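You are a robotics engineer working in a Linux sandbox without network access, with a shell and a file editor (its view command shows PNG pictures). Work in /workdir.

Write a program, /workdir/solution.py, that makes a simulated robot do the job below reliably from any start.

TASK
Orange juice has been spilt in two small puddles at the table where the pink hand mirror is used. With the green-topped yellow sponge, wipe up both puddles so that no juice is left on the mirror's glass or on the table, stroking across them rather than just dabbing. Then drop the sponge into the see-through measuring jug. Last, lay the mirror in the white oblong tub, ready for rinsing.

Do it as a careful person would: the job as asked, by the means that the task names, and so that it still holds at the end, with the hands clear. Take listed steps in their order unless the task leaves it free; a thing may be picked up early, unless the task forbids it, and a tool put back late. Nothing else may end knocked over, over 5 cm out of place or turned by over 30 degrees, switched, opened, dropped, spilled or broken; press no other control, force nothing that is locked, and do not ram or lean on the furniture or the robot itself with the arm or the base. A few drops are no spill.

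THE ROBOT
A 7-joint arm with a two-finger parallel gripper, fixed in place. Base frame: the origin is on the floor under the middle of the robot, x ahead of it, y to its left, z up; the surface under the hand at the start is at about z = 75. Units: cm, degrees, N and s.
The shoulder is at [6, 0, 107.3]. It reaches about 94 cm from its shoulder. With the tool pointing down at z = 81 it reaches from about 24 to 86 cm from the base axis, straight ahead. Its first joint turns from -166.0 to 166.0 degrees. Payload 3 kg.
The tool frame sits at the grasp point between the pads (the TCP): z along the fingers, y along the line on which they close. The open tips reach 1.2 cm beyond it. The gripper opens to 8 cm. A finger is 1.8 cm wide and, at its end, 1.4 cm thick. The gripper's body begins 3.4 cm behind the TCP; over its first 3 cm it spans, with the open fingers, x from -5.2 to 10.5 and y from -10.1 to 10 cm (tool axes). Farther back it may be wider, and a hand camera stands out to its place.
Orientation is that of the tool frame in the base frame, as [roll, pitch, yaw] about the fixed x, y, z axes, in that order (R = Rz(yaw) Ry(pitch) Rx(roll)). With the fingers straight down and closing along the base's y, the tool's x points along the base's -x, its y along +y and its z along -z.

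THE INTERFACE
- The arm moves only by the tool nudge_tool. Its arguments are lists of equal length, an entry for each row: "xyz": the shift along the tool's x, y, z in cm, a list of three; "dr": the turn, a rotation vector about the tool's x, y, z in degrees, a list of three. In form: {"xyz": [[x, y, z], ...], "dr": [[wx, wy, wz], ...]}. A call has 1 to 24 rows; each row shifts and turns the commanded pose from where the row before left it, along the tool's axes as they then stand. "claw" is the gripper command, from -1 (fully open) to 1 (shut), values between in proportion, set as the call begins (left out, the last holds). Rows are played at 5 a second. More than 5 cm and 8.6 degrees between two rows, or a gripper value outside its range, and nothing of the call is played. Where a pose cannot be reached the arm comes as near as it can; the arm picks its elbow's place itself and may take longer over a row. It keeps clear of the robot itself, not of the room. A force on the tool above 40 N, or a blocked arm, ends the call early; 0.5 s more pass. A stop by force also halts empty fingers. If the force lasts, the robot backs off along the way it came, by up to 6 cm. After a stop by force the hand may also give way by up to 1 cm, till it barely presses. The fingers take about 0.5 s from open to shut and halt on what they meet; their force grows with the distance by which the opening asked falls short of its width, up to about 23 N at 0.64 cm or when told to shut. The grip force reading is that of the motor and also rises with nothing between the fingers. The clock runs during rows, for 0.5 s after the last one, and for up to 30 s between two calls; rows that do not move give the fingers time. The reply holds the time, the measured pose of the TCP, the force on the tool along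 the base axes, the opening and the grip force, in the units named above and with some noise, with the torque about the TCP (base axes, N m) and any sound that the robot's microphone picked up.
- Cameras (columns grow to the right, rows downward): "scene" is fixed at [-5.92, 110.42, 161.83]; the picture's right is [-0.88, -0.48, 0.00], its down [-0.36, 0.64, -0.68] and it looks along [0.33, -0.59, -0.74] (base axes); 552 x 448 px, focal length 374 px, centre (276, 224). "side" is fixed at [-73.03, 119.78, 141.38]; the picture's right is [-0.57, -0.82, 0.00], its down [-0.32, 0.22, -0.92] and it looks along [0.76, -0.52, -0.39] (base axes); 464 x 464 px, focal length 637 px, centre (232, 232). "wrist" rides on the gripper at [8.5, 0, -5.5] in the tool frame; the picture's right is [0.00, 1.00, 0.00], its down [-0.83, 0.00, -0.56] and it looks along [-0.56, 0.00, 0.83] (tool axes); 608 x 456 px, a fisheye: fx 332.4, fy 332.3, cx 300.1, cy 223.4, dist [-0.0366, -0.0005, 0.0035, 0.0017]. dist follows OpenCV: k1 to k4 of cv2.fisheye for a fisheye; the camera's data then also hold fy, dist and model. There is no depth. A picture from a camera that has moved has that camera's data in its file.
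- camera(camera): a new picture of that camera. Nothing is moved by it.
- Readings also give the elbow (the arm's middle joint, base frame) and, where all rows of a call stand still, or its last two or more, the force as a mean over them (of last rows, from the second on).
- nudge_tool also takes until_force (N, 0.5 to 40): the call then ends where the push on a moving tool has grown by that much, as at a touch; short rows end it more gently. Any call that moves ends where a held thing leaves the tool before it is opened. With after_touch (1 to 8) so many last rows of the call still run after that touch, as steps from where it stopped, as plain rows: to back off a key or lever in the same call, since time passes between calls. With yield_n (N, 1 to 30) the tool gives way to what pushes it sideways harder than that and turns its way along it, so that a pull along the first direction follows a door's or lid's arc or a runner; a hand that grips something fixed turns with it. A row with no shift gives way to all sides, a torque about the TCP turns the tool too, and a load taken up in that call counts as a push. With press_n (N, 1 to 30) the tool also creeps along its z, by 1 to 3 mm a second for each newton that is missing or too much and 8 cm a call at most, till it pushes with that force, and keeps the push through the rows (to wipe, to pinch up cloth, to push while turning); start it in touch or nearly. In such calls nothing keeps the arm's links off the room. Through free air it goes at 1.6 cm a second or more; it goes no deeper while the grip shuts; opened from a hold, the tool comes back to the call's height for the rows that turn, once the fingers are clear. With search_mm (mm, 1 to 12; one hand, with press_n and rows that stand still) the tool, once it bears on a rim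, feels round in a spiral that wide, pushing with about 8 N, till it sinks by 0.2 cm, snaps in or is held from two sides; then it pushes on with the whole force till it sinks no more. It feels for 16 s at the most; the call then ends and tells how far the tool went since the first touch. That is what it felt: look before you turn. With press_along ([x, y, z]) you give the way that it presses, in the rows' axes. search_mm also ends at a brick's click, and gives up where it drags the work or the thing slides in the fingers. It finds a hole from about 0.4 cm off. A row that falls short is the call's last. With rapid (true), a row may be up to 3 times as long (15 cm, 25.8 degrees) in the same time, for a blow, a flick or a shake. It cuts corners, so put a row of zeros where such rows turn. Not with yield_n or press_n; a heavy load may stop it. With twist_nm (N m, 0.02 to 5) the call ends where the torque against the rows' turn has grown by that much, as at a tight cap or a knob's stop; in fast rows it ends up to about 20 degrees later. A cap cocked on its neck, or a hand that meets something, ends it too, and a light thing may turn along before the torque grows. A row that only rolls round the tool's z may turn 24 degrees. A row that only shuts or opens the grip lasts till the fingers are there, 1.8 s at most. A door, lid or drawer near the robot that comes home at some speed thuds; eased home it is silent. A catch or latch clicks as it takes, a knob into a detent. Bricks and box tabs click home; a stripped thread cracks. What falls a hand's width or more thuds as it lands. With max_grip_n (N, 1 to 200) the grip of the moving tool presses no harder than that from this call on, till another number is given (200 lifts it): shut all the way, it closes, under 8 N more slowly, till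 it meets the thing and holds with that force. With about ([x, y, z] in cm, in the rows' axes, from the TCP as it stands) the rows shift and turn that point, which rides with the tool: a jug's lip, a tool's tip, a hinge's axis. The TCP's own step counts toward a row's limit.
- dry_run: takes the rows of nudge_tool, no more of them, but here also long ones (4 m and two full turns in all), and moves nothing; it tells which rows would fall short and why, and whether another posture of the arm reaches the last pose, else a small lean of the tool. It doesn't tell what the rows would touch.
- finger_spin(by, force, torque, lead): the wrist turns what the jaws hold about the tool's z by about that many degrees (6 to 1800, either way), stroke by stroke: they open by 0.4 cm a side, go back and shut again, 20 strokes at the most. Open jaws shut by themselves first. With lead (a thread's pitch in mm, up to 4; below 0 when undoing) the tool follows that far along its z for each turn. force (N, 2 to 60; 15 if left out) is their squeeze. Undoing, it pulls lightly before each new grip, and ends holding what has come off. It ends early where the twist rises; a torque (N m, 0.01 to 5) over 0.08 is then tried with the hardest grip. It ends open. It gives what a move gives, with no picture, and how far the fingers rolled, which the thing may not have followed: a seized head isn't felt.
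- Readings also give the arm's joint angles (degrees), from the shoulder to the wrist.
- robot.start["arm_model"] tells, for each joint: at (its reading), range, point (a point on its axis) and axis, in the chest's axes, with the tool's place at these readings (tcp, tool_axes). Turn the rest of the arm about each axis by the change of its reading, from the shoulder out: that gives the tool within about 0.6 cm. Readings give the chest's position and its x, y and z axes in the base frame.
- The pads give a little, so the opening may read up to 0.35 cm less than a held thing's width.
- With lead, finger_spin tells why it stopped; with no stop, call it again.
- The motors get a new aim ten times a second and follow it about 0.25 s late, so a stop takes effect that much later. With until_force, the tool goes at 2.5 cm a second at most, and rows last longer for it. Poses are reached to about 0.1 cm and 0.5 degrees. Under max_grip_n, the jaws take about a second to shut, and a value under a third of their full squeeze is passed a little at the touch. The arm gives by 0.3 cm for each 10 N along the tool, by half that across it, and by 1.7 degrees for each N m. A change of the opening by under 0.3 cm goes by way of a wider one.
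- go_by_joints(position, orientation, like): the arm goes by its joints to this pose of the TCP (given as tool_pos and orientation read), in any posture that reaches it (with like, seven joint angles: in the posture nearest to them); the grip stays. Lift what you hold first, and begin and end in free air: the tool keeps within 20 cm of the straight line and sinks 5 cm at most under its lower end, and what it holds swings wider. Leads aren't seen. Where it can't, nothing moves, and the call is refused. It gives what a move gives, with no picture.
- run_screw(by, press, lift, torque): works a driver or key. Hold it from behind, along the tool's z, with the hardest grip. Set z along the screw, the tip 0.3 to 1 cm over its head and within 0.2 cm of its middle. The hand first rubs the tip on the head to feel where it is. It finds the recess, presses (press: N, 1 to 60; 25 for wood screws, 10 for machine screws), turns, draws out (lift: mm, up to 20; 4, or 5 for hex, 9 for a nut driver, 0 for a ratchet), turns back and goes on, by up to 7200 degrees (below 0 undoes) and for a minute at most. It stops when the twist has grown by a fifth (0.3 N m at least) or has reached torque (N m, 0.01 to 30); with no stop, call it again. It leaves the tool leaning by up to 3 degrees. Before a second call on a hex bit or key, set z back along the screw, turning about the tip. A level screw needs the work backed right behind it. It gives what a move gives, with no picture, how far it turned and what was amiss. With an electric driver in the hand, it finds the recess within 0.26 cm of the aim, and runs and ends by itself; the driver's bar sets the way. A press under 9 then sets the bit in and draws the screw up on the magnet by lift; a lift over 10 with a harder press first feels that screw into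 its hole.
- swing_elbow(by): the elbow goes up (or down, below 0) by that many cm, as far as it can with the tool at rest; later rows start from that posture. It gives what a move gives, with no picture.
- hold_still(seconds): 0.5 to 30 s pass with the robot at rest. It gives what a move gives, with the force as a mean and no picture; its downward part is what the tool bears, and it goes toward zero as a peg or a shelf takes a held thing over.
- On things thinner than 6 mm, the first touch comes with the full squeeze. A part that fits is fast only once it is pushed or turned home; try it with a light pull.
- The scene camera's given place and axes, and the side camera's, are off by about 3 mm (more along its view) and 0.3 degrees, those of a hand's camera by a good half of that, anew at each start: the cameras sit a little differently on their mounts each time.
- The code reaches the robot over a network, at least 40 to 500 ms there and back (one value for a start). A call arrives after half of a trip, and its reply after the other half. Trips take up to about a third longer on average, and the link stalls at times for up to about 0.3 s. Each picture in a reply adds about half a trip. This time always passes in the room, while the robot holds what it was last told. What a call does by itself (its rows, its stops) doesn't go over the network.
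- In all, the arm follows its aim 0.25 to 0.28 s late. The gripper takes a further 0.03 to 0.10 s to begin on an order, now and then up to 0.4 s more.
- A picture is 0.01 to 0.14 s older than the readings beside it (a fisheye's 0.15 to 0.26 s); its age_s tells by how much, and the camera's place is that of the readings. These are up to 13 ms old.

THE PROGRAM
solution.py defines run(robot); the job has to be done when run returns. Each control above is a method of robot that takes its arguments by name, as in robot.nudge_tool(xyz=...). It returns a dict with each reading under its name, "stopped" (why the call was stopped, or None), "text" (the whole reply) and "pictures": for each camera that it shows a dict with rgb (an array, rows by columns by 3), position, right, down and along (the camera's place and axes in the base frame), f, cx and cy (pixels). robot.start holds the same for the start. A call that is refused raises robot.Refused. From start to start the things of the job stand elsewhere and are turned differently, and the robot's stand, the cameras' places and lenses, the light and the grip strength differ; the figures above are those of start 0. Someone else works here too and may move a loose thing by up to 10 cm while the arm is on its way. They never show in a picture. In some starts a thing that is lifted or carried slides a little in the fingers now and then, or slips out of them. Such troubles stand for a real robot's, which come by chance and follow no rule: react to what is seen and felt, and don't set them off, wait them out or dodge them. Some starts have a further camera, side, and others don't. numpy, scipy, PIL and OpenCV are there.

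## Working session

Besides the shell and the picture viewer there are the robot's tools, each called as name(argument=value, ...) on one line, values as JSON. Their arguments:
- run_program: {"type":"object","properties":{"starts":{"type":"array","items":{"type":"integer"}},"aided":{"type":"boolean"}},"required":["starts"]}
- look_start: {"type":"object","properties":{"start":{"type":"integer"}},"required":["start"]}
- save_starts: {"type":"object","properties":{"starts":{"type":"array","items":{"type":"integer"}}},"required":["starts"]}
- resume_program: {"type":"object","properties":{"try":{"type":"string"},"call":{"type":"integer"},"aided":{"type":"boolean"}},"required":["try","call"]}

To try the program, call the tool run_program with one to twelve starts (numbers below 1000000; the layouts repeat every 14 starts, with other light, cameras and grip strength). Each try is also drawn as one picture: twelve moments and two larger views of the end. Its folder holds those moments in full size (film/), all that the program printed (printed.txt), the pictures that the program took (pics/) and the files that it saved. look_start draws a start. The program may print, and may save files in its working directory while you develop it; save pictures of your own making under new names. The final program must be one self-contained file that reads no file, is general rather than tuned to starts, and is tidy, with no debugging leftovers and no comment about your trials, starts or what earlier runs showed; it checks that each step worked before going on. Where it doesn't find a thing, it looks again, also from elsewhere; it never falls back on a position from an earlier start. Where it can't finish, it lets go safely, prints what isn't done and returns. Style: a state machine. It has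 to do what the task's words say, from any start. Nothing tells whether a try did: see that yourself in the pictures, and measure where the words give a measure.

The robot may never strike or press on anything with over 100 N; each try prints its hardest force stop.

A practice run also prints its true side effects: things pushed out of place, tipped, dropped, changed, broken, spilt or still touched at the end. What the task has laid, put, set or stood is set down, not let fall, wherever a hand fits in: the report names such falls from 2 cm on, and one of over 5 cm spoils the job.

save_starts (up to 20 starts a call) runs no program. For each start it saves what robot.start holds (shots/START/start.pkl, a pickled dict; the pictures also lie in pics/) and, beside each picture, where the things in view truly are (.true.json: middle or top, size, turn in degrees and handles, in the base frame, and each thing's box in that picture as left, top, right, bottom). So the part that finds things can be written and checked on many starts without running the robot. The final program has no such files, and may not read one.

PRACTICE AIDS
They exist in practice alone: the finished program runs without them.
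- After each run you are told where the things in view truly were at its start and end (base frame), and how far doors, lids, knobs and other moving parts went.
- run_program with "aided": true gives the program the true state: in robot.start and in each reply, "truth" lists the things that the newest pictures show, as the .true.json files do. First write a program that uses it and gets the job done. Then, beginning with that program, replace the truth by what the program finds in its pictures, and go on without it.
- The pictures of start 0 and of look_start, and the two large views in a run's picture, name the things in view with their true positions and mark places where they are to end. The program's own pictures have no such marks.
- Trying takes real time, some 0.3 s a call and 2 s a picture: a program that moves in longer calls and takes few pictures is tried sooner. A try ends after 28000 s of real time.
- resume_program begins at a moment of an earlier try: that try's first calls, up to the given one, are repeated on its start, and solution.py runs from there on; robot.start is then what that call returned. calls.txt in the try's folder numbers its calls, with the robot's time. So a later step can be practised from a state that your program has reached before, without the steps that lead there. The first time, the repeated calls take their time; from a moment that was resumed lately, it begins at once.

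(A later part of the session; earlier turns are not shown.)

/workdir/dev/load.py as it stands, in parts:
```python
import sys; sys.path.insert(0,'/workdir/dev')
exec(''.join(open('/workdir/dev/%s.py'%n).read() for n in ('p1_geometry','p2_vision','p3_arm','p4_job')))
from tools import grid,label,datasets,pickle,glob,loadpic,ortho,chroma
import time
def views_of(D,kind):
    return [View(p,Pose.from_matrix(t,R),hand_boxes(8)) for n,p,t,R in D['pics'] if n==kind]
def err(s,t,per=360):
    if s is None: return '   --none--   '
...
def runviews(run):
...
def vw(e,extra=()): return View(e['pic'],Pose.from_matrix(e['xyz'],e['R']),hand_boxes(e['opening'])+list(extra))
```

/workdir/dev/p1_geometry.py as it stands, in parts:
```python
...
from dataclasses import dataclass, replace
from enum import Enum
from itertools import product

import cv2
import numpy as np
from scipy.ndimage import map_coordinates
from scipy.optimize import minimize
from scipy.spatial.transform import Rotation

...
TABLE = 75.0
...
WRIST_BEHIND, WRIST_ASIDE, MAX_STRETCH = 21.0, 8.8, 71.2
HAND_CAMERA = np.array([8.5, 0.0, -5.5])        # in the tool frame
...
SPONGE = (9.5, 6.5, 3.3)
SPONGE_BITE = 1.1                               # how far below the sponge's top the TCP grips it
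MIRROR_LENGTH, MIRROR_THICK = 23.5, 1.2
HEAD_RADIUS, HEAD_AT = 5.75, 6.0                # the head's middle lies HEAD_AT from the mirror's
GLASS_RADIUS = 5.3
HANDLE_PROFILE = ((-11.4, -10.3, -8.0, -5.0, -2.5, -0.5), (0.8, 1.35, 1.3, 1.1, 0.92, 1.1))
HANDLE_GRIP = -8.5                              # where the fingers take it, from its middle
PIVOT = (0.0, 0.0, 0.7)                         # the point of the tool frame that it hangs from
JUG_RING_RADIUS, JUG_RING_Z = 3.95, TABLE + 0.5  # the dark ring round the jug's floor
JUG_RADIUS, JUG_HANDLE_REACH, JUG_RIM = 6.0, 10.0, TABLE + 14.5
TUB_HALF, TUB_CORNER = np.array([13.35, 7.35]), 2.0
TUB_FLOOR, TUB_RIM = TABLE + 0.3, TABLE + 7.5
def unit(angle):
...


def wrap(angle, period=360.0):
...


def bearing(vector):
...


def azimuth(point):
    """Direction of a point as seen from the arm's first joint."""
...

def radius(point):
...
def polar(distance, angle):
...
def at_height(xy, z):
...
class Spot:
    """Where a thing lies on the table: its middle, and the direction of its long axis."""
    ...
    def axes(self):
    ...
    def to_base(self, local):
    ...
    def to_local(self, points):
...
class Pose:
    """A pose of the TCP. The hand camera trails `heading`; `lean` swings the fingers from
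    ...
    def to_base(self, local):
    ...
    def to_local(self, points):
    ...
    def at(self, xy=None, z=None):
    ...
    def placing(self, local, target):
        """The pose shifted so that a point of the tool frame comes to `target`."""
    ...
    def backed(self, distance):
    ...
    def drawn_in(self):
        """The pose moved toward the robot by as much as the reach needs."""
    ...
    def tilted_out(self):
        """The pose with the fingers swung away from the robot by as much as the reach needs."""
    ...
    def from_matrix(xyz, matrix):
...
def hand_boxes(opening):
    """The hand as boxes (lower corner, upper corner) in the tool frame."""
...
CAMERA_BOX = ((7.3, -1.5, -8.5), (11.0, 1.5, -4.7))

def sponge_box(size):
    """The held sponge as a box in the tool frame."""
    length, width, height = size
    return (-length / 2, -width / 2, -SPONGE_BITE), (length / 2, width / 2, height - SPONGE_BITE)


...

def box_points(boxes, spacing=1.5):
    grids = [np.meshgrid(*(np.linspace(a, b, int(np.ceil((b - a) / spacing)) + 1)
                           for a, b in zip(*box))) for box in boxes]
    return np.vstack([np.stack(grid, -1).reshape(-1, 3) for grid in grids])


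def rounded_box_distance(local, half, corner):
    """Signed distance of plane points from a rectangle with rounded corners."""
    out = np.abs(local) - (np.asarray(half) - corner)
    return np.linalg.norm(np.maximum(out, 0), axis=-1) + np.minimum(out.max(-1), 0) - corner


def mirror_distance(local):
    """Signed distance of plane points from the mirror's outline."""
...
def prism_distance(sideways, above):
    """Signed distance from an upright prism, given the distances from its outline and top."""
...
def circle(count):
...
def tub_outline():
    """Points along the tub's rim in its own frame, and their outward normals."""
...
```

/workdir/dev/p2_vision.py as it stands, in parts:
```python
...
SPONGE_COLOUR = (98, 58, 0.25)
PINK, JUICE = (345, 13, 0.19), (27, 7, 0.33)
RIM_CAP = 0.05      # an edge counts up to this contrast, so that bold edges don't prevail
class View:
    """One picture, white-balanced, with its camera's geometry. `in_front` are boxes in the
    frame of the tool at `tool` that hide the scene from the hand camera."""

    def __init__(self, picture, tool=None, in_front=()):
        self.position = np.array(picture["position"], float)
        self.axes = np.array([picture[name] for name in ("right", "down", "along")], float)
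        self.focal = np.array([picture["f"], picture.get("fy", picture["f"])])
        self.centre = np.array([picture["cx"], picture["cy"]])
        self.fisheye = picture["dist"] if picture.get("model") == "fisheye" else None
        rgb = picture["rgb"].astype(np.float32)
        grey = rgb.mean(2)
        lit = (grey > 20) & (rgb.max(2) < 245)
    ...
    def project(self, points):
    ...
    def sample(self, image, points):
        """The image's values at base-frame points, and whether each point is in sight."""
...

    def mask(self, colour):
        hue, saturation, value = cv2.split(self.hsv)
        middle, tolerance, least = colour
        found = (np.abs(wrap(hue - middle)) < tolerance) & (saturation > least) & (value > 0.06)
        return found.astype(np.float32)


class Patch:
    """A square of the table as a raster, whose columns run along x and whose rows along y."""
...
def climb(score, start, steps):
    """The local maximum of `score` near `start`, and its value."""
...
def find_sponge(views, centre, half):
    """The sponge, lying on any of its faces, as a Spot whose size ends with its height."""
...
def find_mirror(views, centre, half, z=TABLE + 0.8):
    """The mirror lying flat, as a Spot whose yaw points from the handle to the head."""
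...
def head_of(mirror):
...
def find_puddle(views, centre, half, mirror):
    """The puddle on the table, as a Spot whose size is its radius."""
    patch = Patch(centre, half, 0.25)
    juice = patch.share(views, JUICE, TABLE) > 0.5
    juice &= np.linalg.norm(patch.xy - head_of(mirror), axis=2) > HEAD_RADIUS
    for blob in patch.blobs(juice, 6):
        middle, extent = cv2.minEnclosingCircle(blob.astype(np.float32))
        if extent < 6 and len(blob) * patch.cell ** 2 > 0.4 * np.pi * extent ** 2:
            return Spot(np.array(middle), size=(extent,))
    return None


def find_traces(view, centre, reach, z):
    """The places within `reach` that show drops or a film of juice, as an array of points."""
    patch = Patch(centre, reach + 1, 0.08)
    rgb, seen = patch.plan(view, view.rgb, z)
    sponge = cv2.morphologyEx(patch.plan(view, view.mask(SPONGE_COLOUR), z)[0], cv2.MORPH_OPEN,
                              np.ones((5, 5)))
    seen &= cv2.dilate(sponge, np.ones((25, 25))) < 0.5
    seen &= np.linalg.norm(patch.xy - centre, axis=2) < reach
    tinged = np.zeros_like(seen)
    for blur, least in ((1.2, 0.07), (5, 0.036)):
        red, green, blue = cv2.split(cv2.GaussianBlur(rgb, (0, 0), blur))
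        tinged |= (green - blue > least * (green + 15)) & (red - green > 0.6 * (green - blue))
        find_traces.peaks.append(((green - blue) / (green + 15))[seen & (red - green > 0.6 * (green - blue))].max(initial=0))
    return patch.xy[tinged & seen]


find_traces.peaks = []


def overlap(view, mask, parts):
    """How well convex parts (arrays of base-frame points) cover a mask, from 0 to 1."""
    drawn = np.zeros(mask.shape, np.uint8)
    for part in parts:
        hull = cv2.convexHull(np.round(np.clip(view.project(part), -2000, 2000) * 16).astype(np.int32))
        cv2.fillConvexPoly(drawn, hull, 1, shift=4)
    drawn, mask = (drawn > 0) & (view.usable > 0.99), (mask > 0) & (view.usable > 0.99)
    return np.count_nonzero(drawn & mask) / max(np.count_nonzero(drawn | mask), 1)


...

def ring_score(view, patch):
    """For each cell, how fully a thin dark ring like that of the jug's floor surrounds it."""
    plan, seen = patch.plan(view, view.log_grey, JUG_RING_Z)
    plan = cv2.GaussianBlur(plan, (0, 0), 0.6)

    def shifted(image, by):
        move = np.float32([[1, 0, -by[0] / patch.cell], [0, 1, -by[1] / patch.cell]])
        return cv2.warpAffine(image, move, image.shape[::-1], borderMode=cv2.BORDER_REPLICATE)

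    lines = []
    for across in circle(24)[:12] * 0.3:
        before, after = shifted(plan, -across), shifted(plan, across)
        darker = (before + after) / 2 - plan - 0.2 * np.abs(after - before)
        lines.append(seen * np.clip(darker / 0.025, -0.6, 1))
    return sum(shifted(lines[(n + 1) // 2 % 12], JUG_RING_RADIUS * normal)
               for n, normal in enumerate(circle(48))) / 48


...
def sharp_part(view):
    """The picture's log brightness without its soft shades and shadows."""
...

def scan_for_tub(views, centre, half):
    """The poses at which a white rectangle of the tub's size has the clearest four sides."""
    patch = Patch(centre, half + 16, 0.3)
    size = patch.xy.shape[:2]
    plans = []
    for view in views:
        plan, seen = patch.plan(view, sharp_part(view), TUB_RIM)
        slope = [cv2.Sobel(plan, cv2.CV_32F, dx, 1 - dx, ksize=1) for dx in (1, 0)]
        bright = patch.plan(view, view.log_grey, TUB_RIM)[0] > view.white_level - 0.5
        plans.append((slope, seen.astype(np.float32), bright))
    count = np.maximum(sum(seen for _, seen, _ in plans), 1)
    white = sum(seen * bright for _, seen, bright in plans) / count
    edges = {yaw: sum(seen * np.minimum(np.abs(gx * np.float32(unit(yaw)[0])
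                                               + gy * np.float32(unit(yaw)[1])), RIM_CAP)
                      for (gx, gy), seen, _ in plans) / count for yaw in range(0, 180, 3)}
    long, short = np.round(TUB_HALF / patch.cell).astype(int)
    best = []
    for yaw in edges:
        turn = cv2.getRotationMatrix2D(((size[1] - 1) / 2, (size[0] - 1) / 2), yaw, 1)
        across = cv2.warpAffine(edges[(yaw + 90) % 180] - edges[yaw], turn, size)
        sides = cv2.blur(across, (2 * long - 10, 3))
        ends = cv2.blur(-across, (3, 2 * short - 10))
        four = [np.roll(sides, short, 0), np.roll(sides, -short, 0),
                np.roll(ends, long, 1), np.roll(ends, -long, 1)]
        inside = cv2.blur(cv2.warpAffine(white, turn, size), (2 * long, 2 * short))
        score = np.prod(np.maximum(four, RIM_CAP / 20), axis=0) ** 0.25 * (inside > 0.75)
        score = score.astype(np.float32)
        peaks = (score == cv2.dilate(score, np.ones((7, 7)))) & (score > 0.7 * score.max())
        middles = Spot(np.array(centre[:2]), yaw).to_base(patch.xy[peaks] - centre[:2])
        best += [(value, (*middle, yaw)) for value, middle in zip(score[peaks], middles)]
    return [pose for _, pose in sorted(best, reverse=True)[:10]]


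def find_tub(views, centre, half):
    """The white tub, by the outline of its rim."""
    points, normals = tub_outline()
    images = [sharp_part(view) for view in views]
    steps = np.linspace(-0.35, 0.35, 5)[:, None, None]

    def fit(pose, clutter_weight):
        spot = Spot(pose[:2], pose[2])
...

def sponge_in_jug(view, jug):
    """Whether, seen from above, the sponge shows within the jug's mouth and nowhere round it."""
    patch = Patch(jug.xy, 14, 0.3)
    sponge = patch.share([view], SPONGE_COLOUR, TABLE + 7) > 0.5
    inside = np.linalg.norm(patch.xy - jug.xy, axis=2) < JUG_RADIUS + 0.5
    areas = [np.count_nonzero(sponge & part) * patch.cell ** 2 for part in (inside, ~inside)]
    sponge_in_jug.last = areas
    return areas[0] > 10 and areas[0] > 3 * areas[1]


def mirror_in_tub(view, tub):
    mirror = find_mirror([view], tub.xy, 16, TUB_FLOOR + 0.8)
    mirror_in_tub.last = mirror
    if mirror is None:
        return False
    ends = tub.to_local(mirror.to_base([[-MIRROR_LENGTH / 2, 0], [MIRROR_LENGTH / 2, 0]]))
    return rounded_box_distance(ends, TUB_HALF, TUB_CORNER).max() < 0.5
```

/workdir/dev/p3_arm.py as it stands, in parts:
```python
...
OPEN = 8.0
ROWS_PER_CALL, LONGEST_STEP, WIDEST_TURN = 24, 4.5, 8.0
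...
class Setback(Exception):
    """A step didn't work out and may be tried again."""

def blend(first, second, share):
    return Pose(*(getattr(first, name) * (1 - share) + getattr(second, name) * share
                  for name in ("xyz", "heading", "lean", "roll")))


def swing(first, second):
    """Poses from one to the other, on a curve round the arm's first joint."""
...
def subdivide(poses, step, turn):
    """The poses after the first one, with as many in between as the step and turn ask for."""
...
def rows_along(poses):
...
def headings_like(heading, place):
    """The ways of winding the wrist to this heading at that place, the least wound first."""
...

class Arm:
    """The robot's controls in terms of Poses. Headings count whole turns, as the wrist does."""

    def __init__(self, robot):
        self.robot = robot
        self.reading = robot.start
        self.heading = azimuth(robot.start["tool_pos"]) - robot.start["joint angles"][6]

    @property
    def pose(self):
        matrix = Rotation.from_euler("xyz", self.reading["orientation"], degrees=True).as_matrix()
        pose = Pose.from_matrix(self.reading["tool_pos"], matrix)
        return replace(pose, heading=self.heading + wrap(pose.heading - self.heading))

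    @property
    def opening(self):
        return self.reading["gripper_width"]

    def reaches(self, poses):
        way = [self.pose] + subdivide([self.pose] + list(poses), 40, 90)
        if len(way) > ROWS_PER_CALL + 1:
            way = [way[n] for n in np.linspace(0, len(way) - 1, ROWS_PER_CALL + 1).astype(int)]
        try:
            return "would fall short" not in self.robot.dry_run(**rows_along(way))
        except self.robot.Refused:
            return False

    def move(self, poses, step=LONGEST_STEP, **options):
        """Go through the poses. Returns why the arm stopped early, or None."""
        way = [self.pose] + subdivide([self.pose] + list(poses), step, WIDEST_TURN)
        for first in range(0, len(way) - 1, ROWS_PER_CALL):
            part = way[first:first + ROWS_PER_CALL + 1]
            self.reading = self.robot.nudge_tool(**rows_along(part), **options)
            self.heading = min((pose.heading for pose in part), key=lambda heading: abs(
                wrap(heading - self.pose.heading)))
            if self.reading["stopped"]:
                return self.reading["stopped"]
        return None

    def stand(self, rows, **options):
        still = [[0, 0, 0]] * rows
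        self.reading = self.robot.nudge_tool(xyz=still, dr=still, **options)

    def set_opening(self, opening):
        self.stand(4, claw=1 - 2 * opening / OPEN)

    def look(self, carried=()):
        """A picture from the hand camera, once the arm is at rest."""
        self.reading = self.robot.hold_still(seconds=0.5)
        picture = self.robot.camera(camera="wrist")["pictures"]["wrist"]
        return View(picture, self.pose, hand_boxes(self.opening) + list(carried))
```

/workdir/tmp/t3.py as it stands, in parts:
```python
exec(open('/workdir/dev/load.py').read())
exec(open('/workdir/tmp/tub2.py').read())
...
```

```bash
cd /workdir && cp -r dev dev_v1 && python3 - <<'EOF'
import re
p=open('dev/p1_geometry.py').read()
p=p.replace('''HANDLE_GRIP = -8.5                              # where the fingers take it, from its middle
PIVOT = (0.0, 0.0, 0.7)                         # the point of the tool frame that it hangs from
''','''HANDLE_GRIP = -7.6                              # where the fingers take it, from its middle
PIVOT = (0.0, 0.0, 0.65)                        # the point of the tool frame that it hangs from
''')
a=p.index('def sponge_box(size):'); b=p.index('def box_points(')
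p=p[:a]+p[b:]
a=p.index('def rounded_box_distance')
p=p[:a]+'''def held_sponge_parts(size, along=0.0, down=0.0, pitch=0.0):
    """Points on the held sponge, in the tool frame, after it has slid and tipped by that much."""
    half = np.array(size) / 2
    points = box_points([(-half, half)], 2.5) + [0, 0, half[2] - SPONGE_BITE]
    return [Rotation.from_euler("y", pitch, degrees=True).apply(points) + [along, 0, down]]


def held_mirror_parts(grip, droop, off=0.0, skew=0.0):
    """Points on the held mirror's head and handle, in the tool frame. The fingers hold it `grip`
    from its middle, and it droops by that angle from the tool's -x toward its z."""
    along, width = HANDLE_PROFILE
    outlines = ([HEAD_AT, 0] + HEAD_RADIUS * circle(24),
                np.transpose([along + along, width + tuple(-w for w in width)]))
    turn = Rotation.from_euler("YZ", [180 + droop, skew], degrees=True)
    return [turn.apply(np.vstack([at_height(outline - [grip, 0], off + z) for z in (-0.45, 0.45)]))
            + PIVOT for outline in outlines]


'''+p[a:]
open('dev/p1_geometry.py','w').write(p)

v=open('dev/p2_vision.py').read()
# hand boxes only
v=v.replace('''    """One picture, white-balanced, with its camera's geometry. `in_front` are boxes in the
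    frame of the tool at `tool` that hide the scene from the hand camera."""

    def __init__(self, picture, tool=None, in_front=()):''','''    """One picture, white-balanced, with its camera's geometry. For the hand camera, `tool` is the
    tool's pose and `in_front` are the boxes in its frame that hide the scene."""

    def __init__(self, picture, tool=None, in_front=()):''')
a=v.index('def overlap('); b=v.index('def ring_score(')
v=v[:a]+'''def silhouette(view, parts):
    """The pixels that convex parts (arrays of base-frame points) cover."""
    drawn = np.zeros(view.usable.shape, np.uint8)
    for part in parts:
        corners = np.round(np.clip(view.project(part), -2000, 2000) * 16).astype(np.int32)
        cv2.fillConvexPoly(drawn, cv2.convexHull(corners), 1, shift=4)
    return drawn > 0


def fit_held(view, tool, colour, parts_for, guesses, steps):
    """The arguments of `parts_for` that best explain this colour in the fingers, and how well."""
    in_sight = view.usable > 0.99
    mask = binary_fill_holes(view.mask(colour) > 0) & in_sight

    def overlap(guess):
        drawn = silhouette(view, [tool.to_base(part) for part in parts_for(*guess)]) & in_sight
        return np.count_nonzero(drawn & mask) / max(np.count_nonzero(drawn | mask), 1)

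    return climb(overlap, max(guesses, key=overlap), steps)


def find_held_sponge(view, tool, size):
    """How far the sponge has slid along and down and tipped in the fingers, or None."""
    rounded = np.subtract(size, (0.5, 0.3, 0.0))
    seat, quality = fit_held(view, tool, SPONGE_COLOUR, partial(held_sponge_parts, rounded),
                             [(0, 0, 0)], (0.8, 0.4, 6))
    return tuple(seat) if quality > 0.6 else None


def find_held_mirror(view, tool):
    """Where the fingers hold the mirror, from its middle, and by how much it droops, or None."""
    guesses = [(HANDLE_GRIP, droop, 0, 0) for droop in range(20, 110, 4)]
    seat, quality = fit_held(view, tool, PINK, held_mirror_parts, guesses, (0.7, 3, 0.3, 2))
    return tuple(seat[:2]) if quality > 0.6 else None


'''+v[b:]
a=v.index('def scan_for_tub('); b=v.index('def sponge_in_jug(')
v=v[:a]+'''def scan_for_tub(views, centre, half):
    """The poses at which a white rectangle of the tub's size has the clearest four sides."""
    patch = Patch(centre, half + 16, 0.3)
    size = patch.xy.shape[:2]
    plans = []
    for view in views:
        plan, seen = patch.plan(view, sharp_part(view), TUB_RIM)
        slope = [cv2.Sobel(plan, cv2.CV_32F, dx, 1 - dx, ksize=1) for dx in (1, 0)]
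        dark = patch.plan(view, view.log_grey, TUB_RIM)[0] < view.white_level - 0.5
        plans.append((slope, seen.astype(np.float32), dark))
    count = sum(seen for _, seen, _ in plans)
    hidden, count = np.float32(count == 0), np.maximum(count, 1)
    unlike_tub = sum(seen * dark for _, seen, dark in plans) / count + 0.4 * hidden
    edges = {yaw: sum(seen * np.minimum(np.abs(gx * np.float32(unit(yaw)[0])
                                               + gy * np.float32(unit(yaw)[1])), RIM_CAP)
                      for (gx, gy), seen, _ in plans) / count for yaw in range(0, 180, 3)}
    long, short = np.round(TUB_HALF / patch.cell).astype(int)
    best = []
    for yaw in edges:
        turn = cv2.getRotationMatrix2D(((size[1] - 1) / 2, (size[0] - 1) / 2), yaw, 1)
        across = cv2.warpAffine(edges[(yaw + 90) % 180] - edges[yaw], turn, size)
        unknown = cv2.warpAffine(hidden, turn, size) * RIM_CAP / 6
        sides = cv2.blur(unknown + across, (2 * long - 10, 3))
        ends = cv2.blur(unknown - across, (3, 2 * short - 10))
        four = [np.roll(sides, short, 0), np.roll(sides, -short, 0),
                np.roll(ends, long, 1), np.roll(ends, -long, 1)]
        inside = cv2.warpAffine(unlike_tub, turn, size, borderValue=1)
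        white = cv2.blur(inside, (2 * long, 2 * short)) < 0.25
        score = np.float32(np.prod(np.maximum(four, RIM_CAP / 20), axis=0) ** 0.25 * white)
        peaks = (score == cv2.dilate(score, np.ones((7, 7)))) & (score > 0.7 * score.max())
        middles = Spot(np.array(centre[:2]), yaw).to_base(patch.xy[peaks] - centre[:2])
        best += [(value, (*middle, yaw)) for value, middle in zip(score[peaks], middles)]
    return [pose for _, pose in sorted(best, reverse=True)[:10]]


def find_tub(views, centre, half, expected=None):
    """The white tub, by the outline of its rim. An expected Spot is tried as well."""
    points, normals = tub_outline()
    side = np.round(bearing(normals.T) / 90 + 0.01).astype(int) % 4
    images = [sharp_part(view) for view in views]
    steps = np.linspace(-0.35, 0.35, 5)[:, None, None]

    def rim_edges(pose, clutter_weight):
        """For each point of the rim: how clear an edge runs through it, and if it is in sight."""
        spot = Spot(pose[:2], pose[2])
        rim, across = at_height(spot.to_base(points), TUB_RIM), at_height(normals @ spot.axes, 0)
        crosses = np.array([rim + steps * across, rim + steps * across[:, [1, 0, 2]] * [1, -1, 0]])
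        total, count = np.zeros(len(points)), np.zeros(len(points))
        for view, image in zip(views, images):
            values, seen = view.sample(image, crosses.reshape(10, -1, 3))
            edge, clutter = np.minimum(np.ptp(values.reshape(2, 5, -1), axis=1) / 0.08, 1)
            total += seen.all(0) * (edge - clutter_weight * clutter)
            count += seen.all(0)
        return total / np.maximum(count, 1), count > 0

    def refine(start, clutter_weight):
        def fit(pose):
            edge, seen = rim_edges(pose, clutter_weight)
            return edge.sum() / max(seen.sum(), 0.7 * len(points))
        return climb(fit, start, (0.3, 0.3, 1.5))[0]

    def quality(pose):
        """High only where each of the four sides is either clear or hidden."""
        edge, seen = (np.bincount(side, values) for values in rim_edges(pose, 1))
        return np.prod(np.maximum((edge + 2) / (seen + 8), 0.02)) ** 0.25

    starts = scan_for_tub(views, centre, half)
    starts += [(*expected.xy, expected.yaw)] if expected else []
    best = max((refine(start, 1) for start in starts), key=quality, default=None)
    if best is None or quality(best) < 0.3:
        return None
    x, y, yaw = refine(best, 0)
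    return Spot(np.array([x, y]), yaw)


'''+v[b:]
v=v.replace('''        find_traces.peaks.append(((green - blue) / (green + 15))[seen & (red - green > 0.6 * (green - blue))].max(initial=0))
''','').replace('''

find_traces.peaks = []
''','').replace('''    sponge_in_jug.last = areas
''','').replace('''    mirror_in_tub.last = mirror
''','')
v=v.replace('''    def mask(self, colour):''','''    def blank_out(self, pixels):
        self.usable *= 1 - cv2.dilate(np.float32(pixels), np.ones((13, 13)))

    def mask(self, colour):''')
open('dev/p2_vision.py','w').write(v)
p=open('dev/p1_geometry.py').read()
p=p.replace('from enum import Enum\n','from enum import Enum\nfrom functools import partial\n').replace('import map_coordinates','import binary_fill_holes, map_coordinates')
open('dev/p1_geometry.py','w').write(p)

r=open('dev/p3_arm.py').read()
a=r.index('class Arm:')
r=r[:a]+'''class Arm:
    """The robot's controls in terms of Poses. Headings count whole turns, as the wrist does.
    `check_hold` is called after each move, and raises a Setback if a held thing is gone."""

    def __init__(self, robot, check_hold):
        self.robot, self.check_hold = robot, check_hold
        self.reading = robot.start
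        self.heading = azimuth(robot.start["tool_pos"]) - robot.start["joint angles"][6]

    @property
    def pose(self):
        matrix = Rotation.from_euler("xyz", self.reading["orientation"], degrees=True).as_matrix()
        pose = Pose.from_matrix(self.reading["tool_pos"], matrix)
        return replace(pose, heading=self.heading + wrap(pose.heading - self.heading))

    @property
    def opening(self):
        return self.reading["gripper_width"]

    def way_through(self, poses, step, turn=WIDEST_TURN):
        return [self.pose] + subdivide([self.pose] + list(poses), step, turn)

    def reaches(self, poses):
        way = self.way_through(poses, 40, 90)
        if len(way) > ROWS_PER_CALL + 1:
            way = [way[n] for n in np.linspace(0, len(way) - 1, ROWS_PER_CALL + 1).astype(int)]
        try:
            return len(way) < 2 or "would fall short" not in self.robot.dry_run(**rows_along(way))
        except self.robot.Refused:
            return False

    def move(self, poses, step=LONGEST_STEP, **options):
        """Go through the poses; with `until_force`, only as far as the first touch."""
        way = self.way_through(poses, step)
        while len(way) > 1:
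            part = way[:ROWS_PER_CALL + 1]
            self.reading = self.robot.nudge_tool(**rows_along(part), **options)
            here, stopped = self.pose, self.reading["stopped"]
            reached = int(np.argmin([gap(pose, here) for pose in part]))
            self.heading = part[reached].heading
            self.check_hold()
            if stopped and "left the tool" in stopped:      # it has only shifted in the fingers
                way = self.way_through(way[reached + 1:] or way[-1:], step)
            elif stopped and "until_force" in options:
                return
            elif stopped or gap(part[-1], here) > 2.5:
                raise Setback(f"the arm didn't get there ({stopped or 'out of reach'})")
            else:
                way = way[ROWS_PER_CALL:]

    def stand(self, rows, **options):
        still = [[0, 0, 0]] * rows
        self.reading = self.robot.nudge_tool(xyz=still, dr=still, **options)
        self.check_hold()

    def set_opening(self, opening):
        self.stand(4, claw=claw_for(opening))

    def look(self):
        """A picture from the hand camera, once the arm is at rest."""
        self.reading = self.robot.hold_still(seconds=0.5)
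        self.check_hold()
        picture = self.robot.camera(camera="wrist")["pictures"]["wrist"]
        return View(picture, self.pose, hand_boxes(self.opening))
'''
r=r.replace('''def blend(first''','''def claw_for(opening):
    return 1 - 2 * opening / OPEN


def gap(first, second):
    """How far two poses are apart, with 5 degrees of heading counting as a cm."""
    return np.linalg.norm(first.xyz - second.xyz) + abs(wrap(first.heading - second.heading)) / 5


def blend(first''')
open('dev/p3_arm.py','w').write(r)
EOF
cat > dev/p4_plan.py <<'EOF'


# ----------------------------------------------------------------------------- planning

HANDLE_OPENING, RELEASE_OPENING = 5.6, 4.2
CARRY_HEIGHT = TUB_RIM + MIRROR_LENGTH / 2 - HANDLE_GRIP + 3    # of the TCP, with the mirror
NO_LOAD = np.empty((0, 3))


def hand_points(opening, spacing=1.5):
    return box_points(hand_boxes(opening) + [CAMERA_BOX], spacing)


def raising_arc(grip):
    """Poses that raise the mirror's handle while its head's tip stays put, and then lift it."""
    length = MIRROR_LENGTH / 2 - HANDLE_GRIP
    arc = [grip.at(grip.xyz[:2] + length * (1 - cos) * unit(grip.heading), grip.xyz[2] + length * sin)
           for cos, sin in map(unit, (15, 30, 45))]
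    return arc + [arc[-1].at(z=grip.xyz[2] + length + 2)]


def laying_way(tub, skew, grip, hang):
    """Poses that bring the mirror, hanging at the slope `hang`, down into the tub. The hand first
    goes back round the head's tip, which so cannot jam on the floor, and then slides it forward."""
    length, hand = MIRROR_LENGTH / 2 - grip, hand_points(RELEASE_OPENING, 0.8)
    landing, home = -1.8, MIRROR_LENGTH / 2 + 0.3

    def resting(tip, slope, lift=0):
        """The pose for the mirror at that slope with its tip there, tilted as the reach needs."""
        along = tip - length * unit(slope)[0]
        outward = unit(azimuth(tub.to_base([along, 0])) - tub.yaw - skew)
        for tilt in range(40):
            pose = Pose(np.zeros(3), tub.yaw + skew, *(tilt * outward))
            head, hanging = (pose.to_base(held_mirror_parts(grip, angle + pose.lean)[0])
                             for angle in (slope, min(slope, hang)))
            aside = hanging.mean(0)[:2] @ tub.axes[1]
            pose = pose.at(tub.to_base([along, -aside]), TUB_FLOOR - head[:, 2].min() + lift)
            if pose.stretch <= MAX_STRETCH:
                break
        return pose

    def clears_rim(slope):
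        points = resting(home, slope).to_base(hand)
        wall = np.abs(rounded_box_distance(tub.to_local(points), TUB_HALF, TUB_CORNER))
        return points[wall < 0.7, 2].min(initial=np.inf) > TUB_RIM + 0.25

    last = next(filter(clears_rim, np.arange(6, 21, 0.5)), 21)
    return ([resting(landing, 85, lift=9.5)] + [resting(landing, s) for s in range(85, 44, -10)]
            + [resting(landing + 6, 35)] + [resting(home, s) for s in (25, last + 2, last)])


class Planner:
    """What is known of the table and of the held thing, and the poses that follow from it."""

    def __init__(self, arm):
        self.arm = arm
        self.at = {}            # the Spot at which each thing was last seen
        self.load = NO_LOAD     # points on the held thing, in the tool frame

    def body(self):
        return np.vstack([hand_points(self.arm.opening), self.load])

    def clearances(self, points):
        """How far the points keep from the tub and jug, and from where the jug's handle may be."""
        hard = soft = np.inf
        if "tub" in self.at:
            local = self.at["tub"].to_local(points)
            sideways = rounded_box_distance(local, TUB_HALF + 0.15, TUB_CORNER)
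            hard = prism_distance(sideways, points[:, 2] - TUB_RIM).min()
        if "jug" in self.at:
            sideways = np.linalg.norm(self.at["jug"].to_local(points), axis=1)
            hard = min(hard, prism_distance(sideways - JUG_RADIUS, points[:, 2] - JUG_RIM).min())
            soft = prism_distance(sideways - JUG_HANDLE_REACH, points[:, 2] - JUG_RIM).min()
        return hard, soft

    def crowding(self, points, margin):
        """A cost for coming near the tub or the jug, endless for touching them."""
        hard, soft = self.clearances(points)
        if hard < 0:
            return np.inf
        return 10 * max(0, margin - hard) + 0.3 * max(0, 3 - hard) + max(0, margin - soft)

    def route(self, goal):
        """Poses that lead to the goal, as low as the things on the table allow."""
        here, body = self.arm.pose, self.body()
        for height in np.arange(min(here.xyz[2], goal.xyz[2], 116), 118, 2.0):
            start, end = (pose.at(z=max(pose.xyz[2], height)) for pose in (here, goal))
            way = [pose.drawn_in() for pose in [start] + swing(start, end)]
            points = np.vstack([pose.to_base(body) for pose in way[:1] + subdivide(way, 4, 15)])
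            if min(self.clearances(points)) > 2 and points[:, 2].min() > TABLE + 5:
                break
        return way + [goal]

    def cheapest(self, options, what):
        """Of (cost, poses) options, the poses of the cheapest one that the arm can go through."""
        for cost, poses in sorted(options, key=lambda option: option[0])[:40]:
            if cost < np.inf and self.arm.reaches(self.route(poses[0]) + poses[1:]):
                return poses
        raise Setback(f"the hand can't get {what}")

    def viewpoint(self, target, back, left, height, lean=-5, turn=0):
        """A pose with the hand camera there, or as near as the arm reaches."""
        heading = azimuth(target) + turn
        camera = at_height(Spot(np.asarray(target), heading).to_base([-back, left]), height)
        pose = Pose(None, heading, lean).placing(HAND_CAMERA, camera).drawn_in()
        return self.cheapest([(abs(out - 1), [pose.at(pose.xyz[:2] + out * unit(azimuth(pose.xyz)))])
                              for out in (0, 5, -5, 10, -10, 15)], "a view")[0]

    def sponge_grip(self):
        """A pose for gripping the sponge: a square one at its middle if the hand has room."""
        sponge, hand, options = self.at["sponge"], hand_points(OPEN), []
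        headings = [h for yaw in (0, 180) for h in headings_like(sponge.yaw + yaw, sponge.xy)]
        for heading, roll, rise, shift in product(headings, (0, -6, 6, -12, 12, -18, 18),
                                                  (0, 0.3, 0.6, 0.9), (0, -2, 2)):
            middle = sponge.xy + shift * unit(heading)
            grip = Pose(None, heading, 0, roll).placing(
                [0, 0, 0.7], at_height(middle, TABLE + sponge.size[2] - SPONGE_BITE - 0.7 + rise))
            grip = grip.tilted_out()
            points = grip.to_base(hand)
            if points[:, 2].min() > TABLE + 0.15:
                cost = (self.crowding(points, 0.8) + abs(roll) / 3 + 3 * rise + abs(shift)
                        + abs(azimuth(sponge.xy) - heading + 45) / 150)
                options.append((cost, [grip.backed(10), grip]))
        return self.cheapest(options, "at the sponge")[-1]

    def resting_place(self, near):
        """A pose that sets the held sponge on the table, where the hand has room round it."""
        hand, options = hand_points(OPEN), []
        for distance, way, wind in product((0, 3, 6, 9), circle(12), range(-90, 90, 30)):
            xy = near + distance * way
            pose = Pose(at_height(xy, TABLE + self.load[:, 2].max()), azimuth(xy) - wind)
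            room = min(mirror_distance(self.at["mirror"].to_local(xy)),
                       np.linalg.norm(xy - self.at["puddle"].xy) - 4)
            cost = (self.crowding(pose.to_base(hand), 2.5) + 5 * max(0, 7 - room) + distance / 4
                    + abs(pose.heading - self.arm.pose.heading) / 200)
            options.append((cost, [pose.backed(6), pose]))
        return self.cheapest(options, "the sponge down")[-1]

    def stroke_ends(self, centre, level, reach):
        """The ends of a broadside stroke over this place that keeps clear of the other things."""
        body = np.vstack([self.body() + [lane, 0, 0] for lane in (-1.2, 1.2)])
        middle = at_height(centre, level + self.load[:, 2].max())

        def rated(heading, left):
            pose = Pose(middle, heading).at(centre + left * unit(heading + 90))
            points = pose.to_base(body)
            low = points[points[:, 2] < TABLE + MIRROR_THICK - 0.1]
            nearest = mirror_distance(self.at["mirror"].to_local(low)).min(initial=np.inf)
            return self.crowding(points, 1.5) + 5 * max(0, 1 - nearest) - abs(left), pose

        options = []
        for wind in range(-190, 101, 10):
            heading = azimuth(centre) - wind
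            (first_cost, first), (last_cost, last) = (
                min((rated(heading, side * (reach - less)) for less in range(4)),
                    key=lambda entry: entry[0]) for side in (-1, 1))
            cost = first_cost + last_cost + rated(heading, 0)[0] + abs(wind) / 150
            options.append((cost, [first.backed(3), first, last]))
        return self.cheapest(options, "at the juice")[1:]

    def over_jug(self, heading, lean):
        """The pose that holds the sponge just in the jug's mouth, with the hand above the rim."""
        pose = Pose(None, heading, lean).placing(self.load.mean(0), at_height(self.at["jug"].xy, 0))
        rise = max(JUG_RIM + 1.2 - pose.to_base(hand_points(OPEN))[:, 2].min(),
                   JUG_RIM - 1.5 - pose.to_base(self.load)[:, 2].min())
        return pose.at(z=pose.xyz[2] + rise)

    def above_jug(self):
        """A pose that holds the sponge on end a little above the jug."""
        on_end, options = self.at["sponge"].size[2] == SPONGE[0], []
        for wind, lean in product(range(-150, 121, 30), (0,) if on_end else (-75, -60)):
            pose = self.over_jug(azimuth(self.at["jug"].xy) - wind, lean)
            cost = abs(abs(wind) - 90) + abs(wind - 90) / 10 + 10 * lean
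            options.append((cost, [pose.at(z=pose.xyz[2] + 5), pose]))
        return self.cheapest(options, "over the jug")[0]

    def mirror_grip(self):
        mirror = self.at["mirror"]
        pivot = at_height(mirror.to_base([HANDLE_GRIP, 0]), TABLE + MIRROR_THICK / 2)
        grips = [Pose(None, heading).placing(PIVOT, pivot)
                 for heading in headings_like(mirror.yaw, pivot)]
        return self.cheapest([(rank, [grip.backed(10), grip] + raising_arc(grip))
                              for rank, grip in enumerate(grips)], "at the mirror")[1]

    def tub_outward(self):
        """The tub, with its yaw pointing away from the robot."""
        tub = self.at["tub"]
        return replace(tub, yaw=azimuth(tub.xy) + wrap(tub.yaw - azimuth(tub.xy), 180))

    def above_tub(self):
        """A pose from which the hand camera sees the tub's rim round the hanging mirror."""
        tub = self.tub_outward()
        return Pose(at_height(tub.to_base([-5, 0]), CARRY_HEIGHT), tub.yaw, -3).drawn_in()

    def laying(self, grip, hang):
        ways = {skew: laying_way(self.tub_outward(), skew, grip, hang) for skew in (0, -5, 5)}
        return self.cheapest([(way[-1].xyz[2] + (abs(skew) + abs(way[-1].roll)) / 15, way)
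                              for skew, way in ways.items()], "into the tub")
EOF
cat > dev/p5_job.py <<'EOF'


# ----------------------------------------------------------------------------- the job

MOST_VISITS, MOST_SETBACKS = 20, 5      # for each state
GLASS_LANES = (0, 0.8, -0.8)            # each is wiped once, and once more if juice is left
MOST_TABLE_WIPES = 6
PINCH = 0.66                            # of its width: holds the sponge without wringing it out
FINDERS = {"sponge": find_sponge, "mirror": find_mirror, "jug": find_jug, "tub": find_tub}
# Places of the hand camera for a close look: cm toward the robot and to the left, height, lean.
VIEWPOINTS = {"sponge": [(12, 0, 103, -5)], "mirror": [(8, 0, 108, -5)], "jug": [(5, 0, 105, 0)],
              "tub": [(14, -10, 112, -5), (14, 10, 112, -5)]}
# Sweeps over the table: distance from the robot, angle to either side, number of pictures.
SWEEPS = ((41, 50, 6), (58, 52, 8), (49, 65, 11))


class State(Enum):
    SURVEY = "finding the things"
    FETCH_SPONGE = "taking the sponge"
    REST_SPONGE = "setting the sponge down for a better grip"
    WIPE_GLASS = "wiping the mirror's glass"
    WIPE_TABLE = "wiping the table"
    DROP_SPONGE = "dropping the sponge into the jug"
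    FETCH_MIRROR = "taking the mirror"
    LAY_MIRROR = "laying the mirror in the tub"
    BACK_OFF = "backing off"
    GIVE_UP = "giving up"
    DONE = "done"


class Job:
    """The state machine. Each state is a method, which checks its work and returns the next."""

    def __init__(self, robot):
        self.robot = robot
        self.arm = Arm(robot, self.check_hold)
        self.plan = Planner(self.arm)
        self.at = self.plan.at
        self.to_do = [State.SURVEY, State.WIPE_GLASS, State.WIPE_TABLE, State.DROP_SPONGE,
                      State.LAY_MIRROR]
        self.unfinished = []        # steps that were carried out but didn't get their result
        self.held = None            # "sponge", "mirror" or None
        self.seat = None            # how the held thing was last seen to sit in the fingers
        self.way_down = []          # poses that put the held thing back where it was taken
        self.sponge_home = None
        self.maybe_wet = []         # places on the table that are still to be looked over
        self.wipes = Counter()

    def run(self):
        state, visits, setbacks = State.SURVEY, Counter(), Counter()
        while state is not State.DONE:
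            visits[state] += 1
            if visits[state] > MOST_VISITS or setbacks[state] >= MOST_SETBACKS:
                state = State.GIVE_UP
            try:
                state = getattr(self, state.name.lower())()
            except (Setback, self.robot.Refused) as trouble:
                print(f"Setback in {state.value}: {trouble}.")
                setbacks[state] += 1
                state = State.DONE if state is State.GIVE_UP else State.BACK_OFF
        left = ", ".join(step.value for step in self.unfinished + self.to_do)
        print(f"Not done: {left}." if left else "The job is done.")

    def next_state(self):
        if not self.to_do:
            return State.DONE
        if self.held or self.to_do[0] is State.SURVEY:
            return self.to_do[0]
        return State.FETCH_MIRROR if self.to_do[0] is State.LAY_MIRROR else State.FETCH_SPONGE

    def finish_step(self, worked=True):
        step = self.to_do.pop(0)
        if not worked:
            self.unfinished.append(step)
        return self.next_state()

    # ---- states

    def survey(self):
        self.search([name for name in (*FINDERS, "puddle") if name not in self.at])
        self.sponge_home = self.at["sponge"].xy
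        self.suspect(self.at["puddle"].xy)
        self.suspect(head_of(self.at["mirror"]))
        return self.finish_step()

    def fetch_sponge(self):
        for name, near in (("tub", 30), ("jug", 25)):
            if np.linalg.norm(self.at[name].xy - self.at["sponge"].xy) < near:
                self.locate(name)
        self.locate("sponge")
        grip = self.hover("sponge", self.plan.sponge_grip)
        self.descend(grip, OPEN)
        size = self.at["sponge"].size
        self.arm.set_opening(PINCH * size[1])
        self.take("sponge", held_sponge_parts(size), [grip, grip.backed(7)])
        if abs(grip.roll) + abs(grip.lean) > 4:
            return State.REST_SPONGE
        return self.next_state()

    def rest_sponge(self):
        down = self.plan.resting_place(self.sponge_home)
        self.travel(down.backed(3))
        self.arm.move([down.backed(-2)], step=0.4, until_force=3)
        self.let_go(OPEN, down.xyz[:2])
        self.arm.move([down.backed(8)], step=2.5)
        return State.FETCH_SPONGE

    def wipe_glass(self):
        """The mirror is light and slides, so the strokes are gentle and run outward, and the
        mirror is looked at again after each pair of them."""
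        view, head = self.look_at_glass()
        count = self.wipes["glass"]
        if count >= len(GLASS_LANES):
            clean = not len(self.juice_round(view, head, on_glass=True))
            if clean or count >= 2 * len(GLASS_LANES):
                return self.finish_step(clean)
        if not self.sponge_sits_well():
            return State.REST_SPONGE
        lane = GLASS_LANES[count % len(GLASS_LANES)]
        ends = [end.at(end.to_base([lane, 0, 0]))
                for end in self.plan.stroke_ends(head, TABLE + MIRROR_THICK, 4.5)]
        for start, end in (ends, ends[::-1]):
            self.stroke([blend(start, end, 0.15), end], press=1.1, step=0.45)
        self.wipes["glass"] += 1
        return State.WIPE_GLASS

    def wipe_table(self):
        """Wipe the puddle, and then whatever drops show at the places that may be wet."""
        place = self.maybe_wet[0]
        view = self.look_aside(place)
        if self.wipes["table"]:
            drops = self.juice_round(view, place, on_glass=False)
            if not len(drops):
                self.maybe_wet.pop(0)
                return State.WIPE_TABLE if self.maybe_wet else self.finish_step()
            if self.wipes["table"] >= MOST_TABLE_WIPES:
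                return self.finish_step(worked=False)
            place = drops[np.linalg.norm(drops - drops[0], axis=1) < 6].mean(0)
        if not self.sponge_sits_well():
            return State.REST_SPONGE
        first, last = self.plan.stroke_ends(place, TABLE, 5.5)
        self.stroke([end.at(end.to_base([lane, 0, 0]))
                     for lane in (0, 1.2, -1.2) for end in (first, last, first)], press=4, step=1.2)
        self.wipes["table"] += 1
        return State.WIPE_TABLE

    def drop_sponge(self):
        jug = self.locate("jug")
        if not self.sponge_sits_well():
            return State.REST_SPONGE
        above = self.plan.above_jug()
        self.travel(above)
        self.look()
        drop = self.plan.over_jug(above.heading, above.lean)
        self.arm.move([drop.at(z=above.xyz[2]), drop], step=2)
        self.let_go(OPEN, jug.xy)
        self.arm.move([drop.at(z=drop.xyz[2] + 7)])
        if not sponge_in_jug(self.look_from(jug.xy, *VIEWPOINTS["jug"][0]), jug):
            raise Setback("the sponge isn't in the jug")
        return self.finish_step()

    def fetch_mirror(self):
        self.locate("tub")
        self.locate("mirror")
        grip = self.hover("mirror", self.plan.mirror_grip)
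        self.descend(grip, HANDLE_OPENING, beyond=0.4)
        self.arm.set_opening(0)
        self.seat = HANDLE_GRIP, 60
        self.take("mirror", self.swinging_mirror(), [grip] + raising_arc(grip))
        return State.LAY_MIRROR

    def lay_mirror(self):
        tub = self.at["tub"]
        self.travel(self.plan.above_tub())
        seen = find_tub([self.look()], tub.xy, 12, expected=tub)
        if seen is None or np.linalg.norm(seen.xy - tub.xy) > 1.2:
            tub = self.locate("tub")
            self.travel(self.plan.above_tub())
        grip, droop = self.seat
        way = self.plan.laying(grip, droop - self.arm.pose.lean)
        self.arm.move(way[:-1], step=2.5)
        self.arm.move(way[-1:], step=0.4, until_force=5)
        self.let_go(RELEASE_OPENING, tub.xy)
        self.arm.move([self.arm.pose.backed(8)], step=2)
        if not mirror_in_tub(self.look_from(tub.xy, 6, 0, 108), tub):
            raise Setback("the mirror doesn't lie in the tub")
        return self.finish_step()

    def back_off(self):
        here = self.arm.pose
        if here.xyz[2] < JUG_RIM + 8:
            self.arm.move([here.at(z=here.xyz[2] + 8).drawn_in()], step=2.5)
        return self.next_state()

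    def give_up(self):
        """Put back what the fingers hold, and move clear."""
        if self.held:
            self.travel(self.way_down[0])
            self.arm.move(self.way_down, step=0.5, until_force=5)
            self.let_go(OPEN, self.arm.pose.xyz[:2])
        here = self.arm.pose
        self.arm.move([here.at(z=max(here.xyz[2], JUG_RIM + 8)).drawn_in()], step=2.5)
        return State.DONE

    # ---- looking

    def look(self):
        """A picture with the held thing blanked out, after noting how that sits in the fingers."""
        view, tool = self.arm.look(), self.arm.pose
        if self.held == "sponge":
            size = self.at["sponge"].size
            self.seat = find_held_sponge(view, tool, size)
            parts = held_sponge_parts(size, *(self.seat or ()))
            self.plan.load = parts[0]
            view.blank_out(silhouette(view, [tool.to_base(parts[0])]))
        elif self.held == "mirror":
            self.seat = find_held_mirror(view, tool) or self.seat
            self.plan.load = np.vstack(self.swinging_mirror())
            view.blank_out(binary_fill_holes(view.mask(PINK) > 0))
        return view

    def look_from(self, target, *viewpoint, **options):
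        self.travel(self.plan.viewpoint(target, *viewpoint, **options))
        return self.look()

    def look_aside(self, target, turn=0):
        """A picture from the side that lies farther in on the table, where the tub stands.
        From there the glass doesn't mirror the held sponge."""
        side = np.copysign(1, wrap(bearing(self.at["tub"].xy - target) - azimuth(target)))
        return self.look_from(target, 4, 13 * side, 100, turn=-turn * side)

    def search(self, names):
        """Sweep the hand camera over the table till all these things are found."""
        scene = View(self.robot.camera(camera="scene")["pictures"]["scene"])
        middle = polar(55, azimuth(self.arm.pose.xyz))
        hint = find_sponge([scene], middle, 80) or find_mirror([scene], middle, 80)
        middle = polar(55, azimuth(hint.xy if hint else middle))
        missing = list(names)
        for distance, spread, count in SWEEPS:
            angles = azimuth(middle) + np.linspace(-spread, spread, count)
            if azimuth(self.arm.pose.xyz) > azimuth(middle):
                angles = angles[::-1]
            views = [self.look_from(polar(distance, angle), 0, 0, 119, -15) for angle in angles]
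            for name in list(missing):
                if name in FINDERS:
                    found = FINDERS[name](views, middle, 55)
                else:
                    found = find_puddle(views, middle, 60, self.at.get("mirror"))
                if found:
                    self.at[name] = found
                    missing.remove(name)
            if not missing:
                return
        raise Setback(f"can't find the {' and the '.join(missing)}")

    def locate(self, name):
        """Look afresh at a thing, which someone may have moved; from elsewhere if need be."""
        last = self.at[name].xy
        for shift in ((0, 0), (0, 9), (8, 0), (0, -9), (-8, 0)):
            target = Spot(last, azimuth(last)).to_base(shift)
            views = [self.look_from(target, *viewpoint) for viewpoint in VIEWPOINTS[name]]
            found = FINDERS[name](views, target, 14 if name in ("tub", "jug") else 24)
            if found:
                self.at[name] = found
                return found
        self.search([name])
        return self.at[name]

    def hover(self, name, plan_grip):
        """Bring the open hand over a thing and see it again from there. Returns the grip."""
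        for _ in range(3):
            last = self.at[name].xy
            self.travel(plan_grip().backed(11), claw=claw_for(OPEN))
            seen = FINDERS[name]([self.look()], last, 20)
            if seen is None:
                raise Setback(f"the {name} is no longer in sight")
            self.at[name] = seen
            if np.linalg.norm(seen.xy - last) < 1.5:
                return plan_grip()
        raise Setback(f"the {name} doesn't stay put")

    def look_at_glass(self):
        """A picture that shows all of the mirror's glass, and the middle of the glass."""
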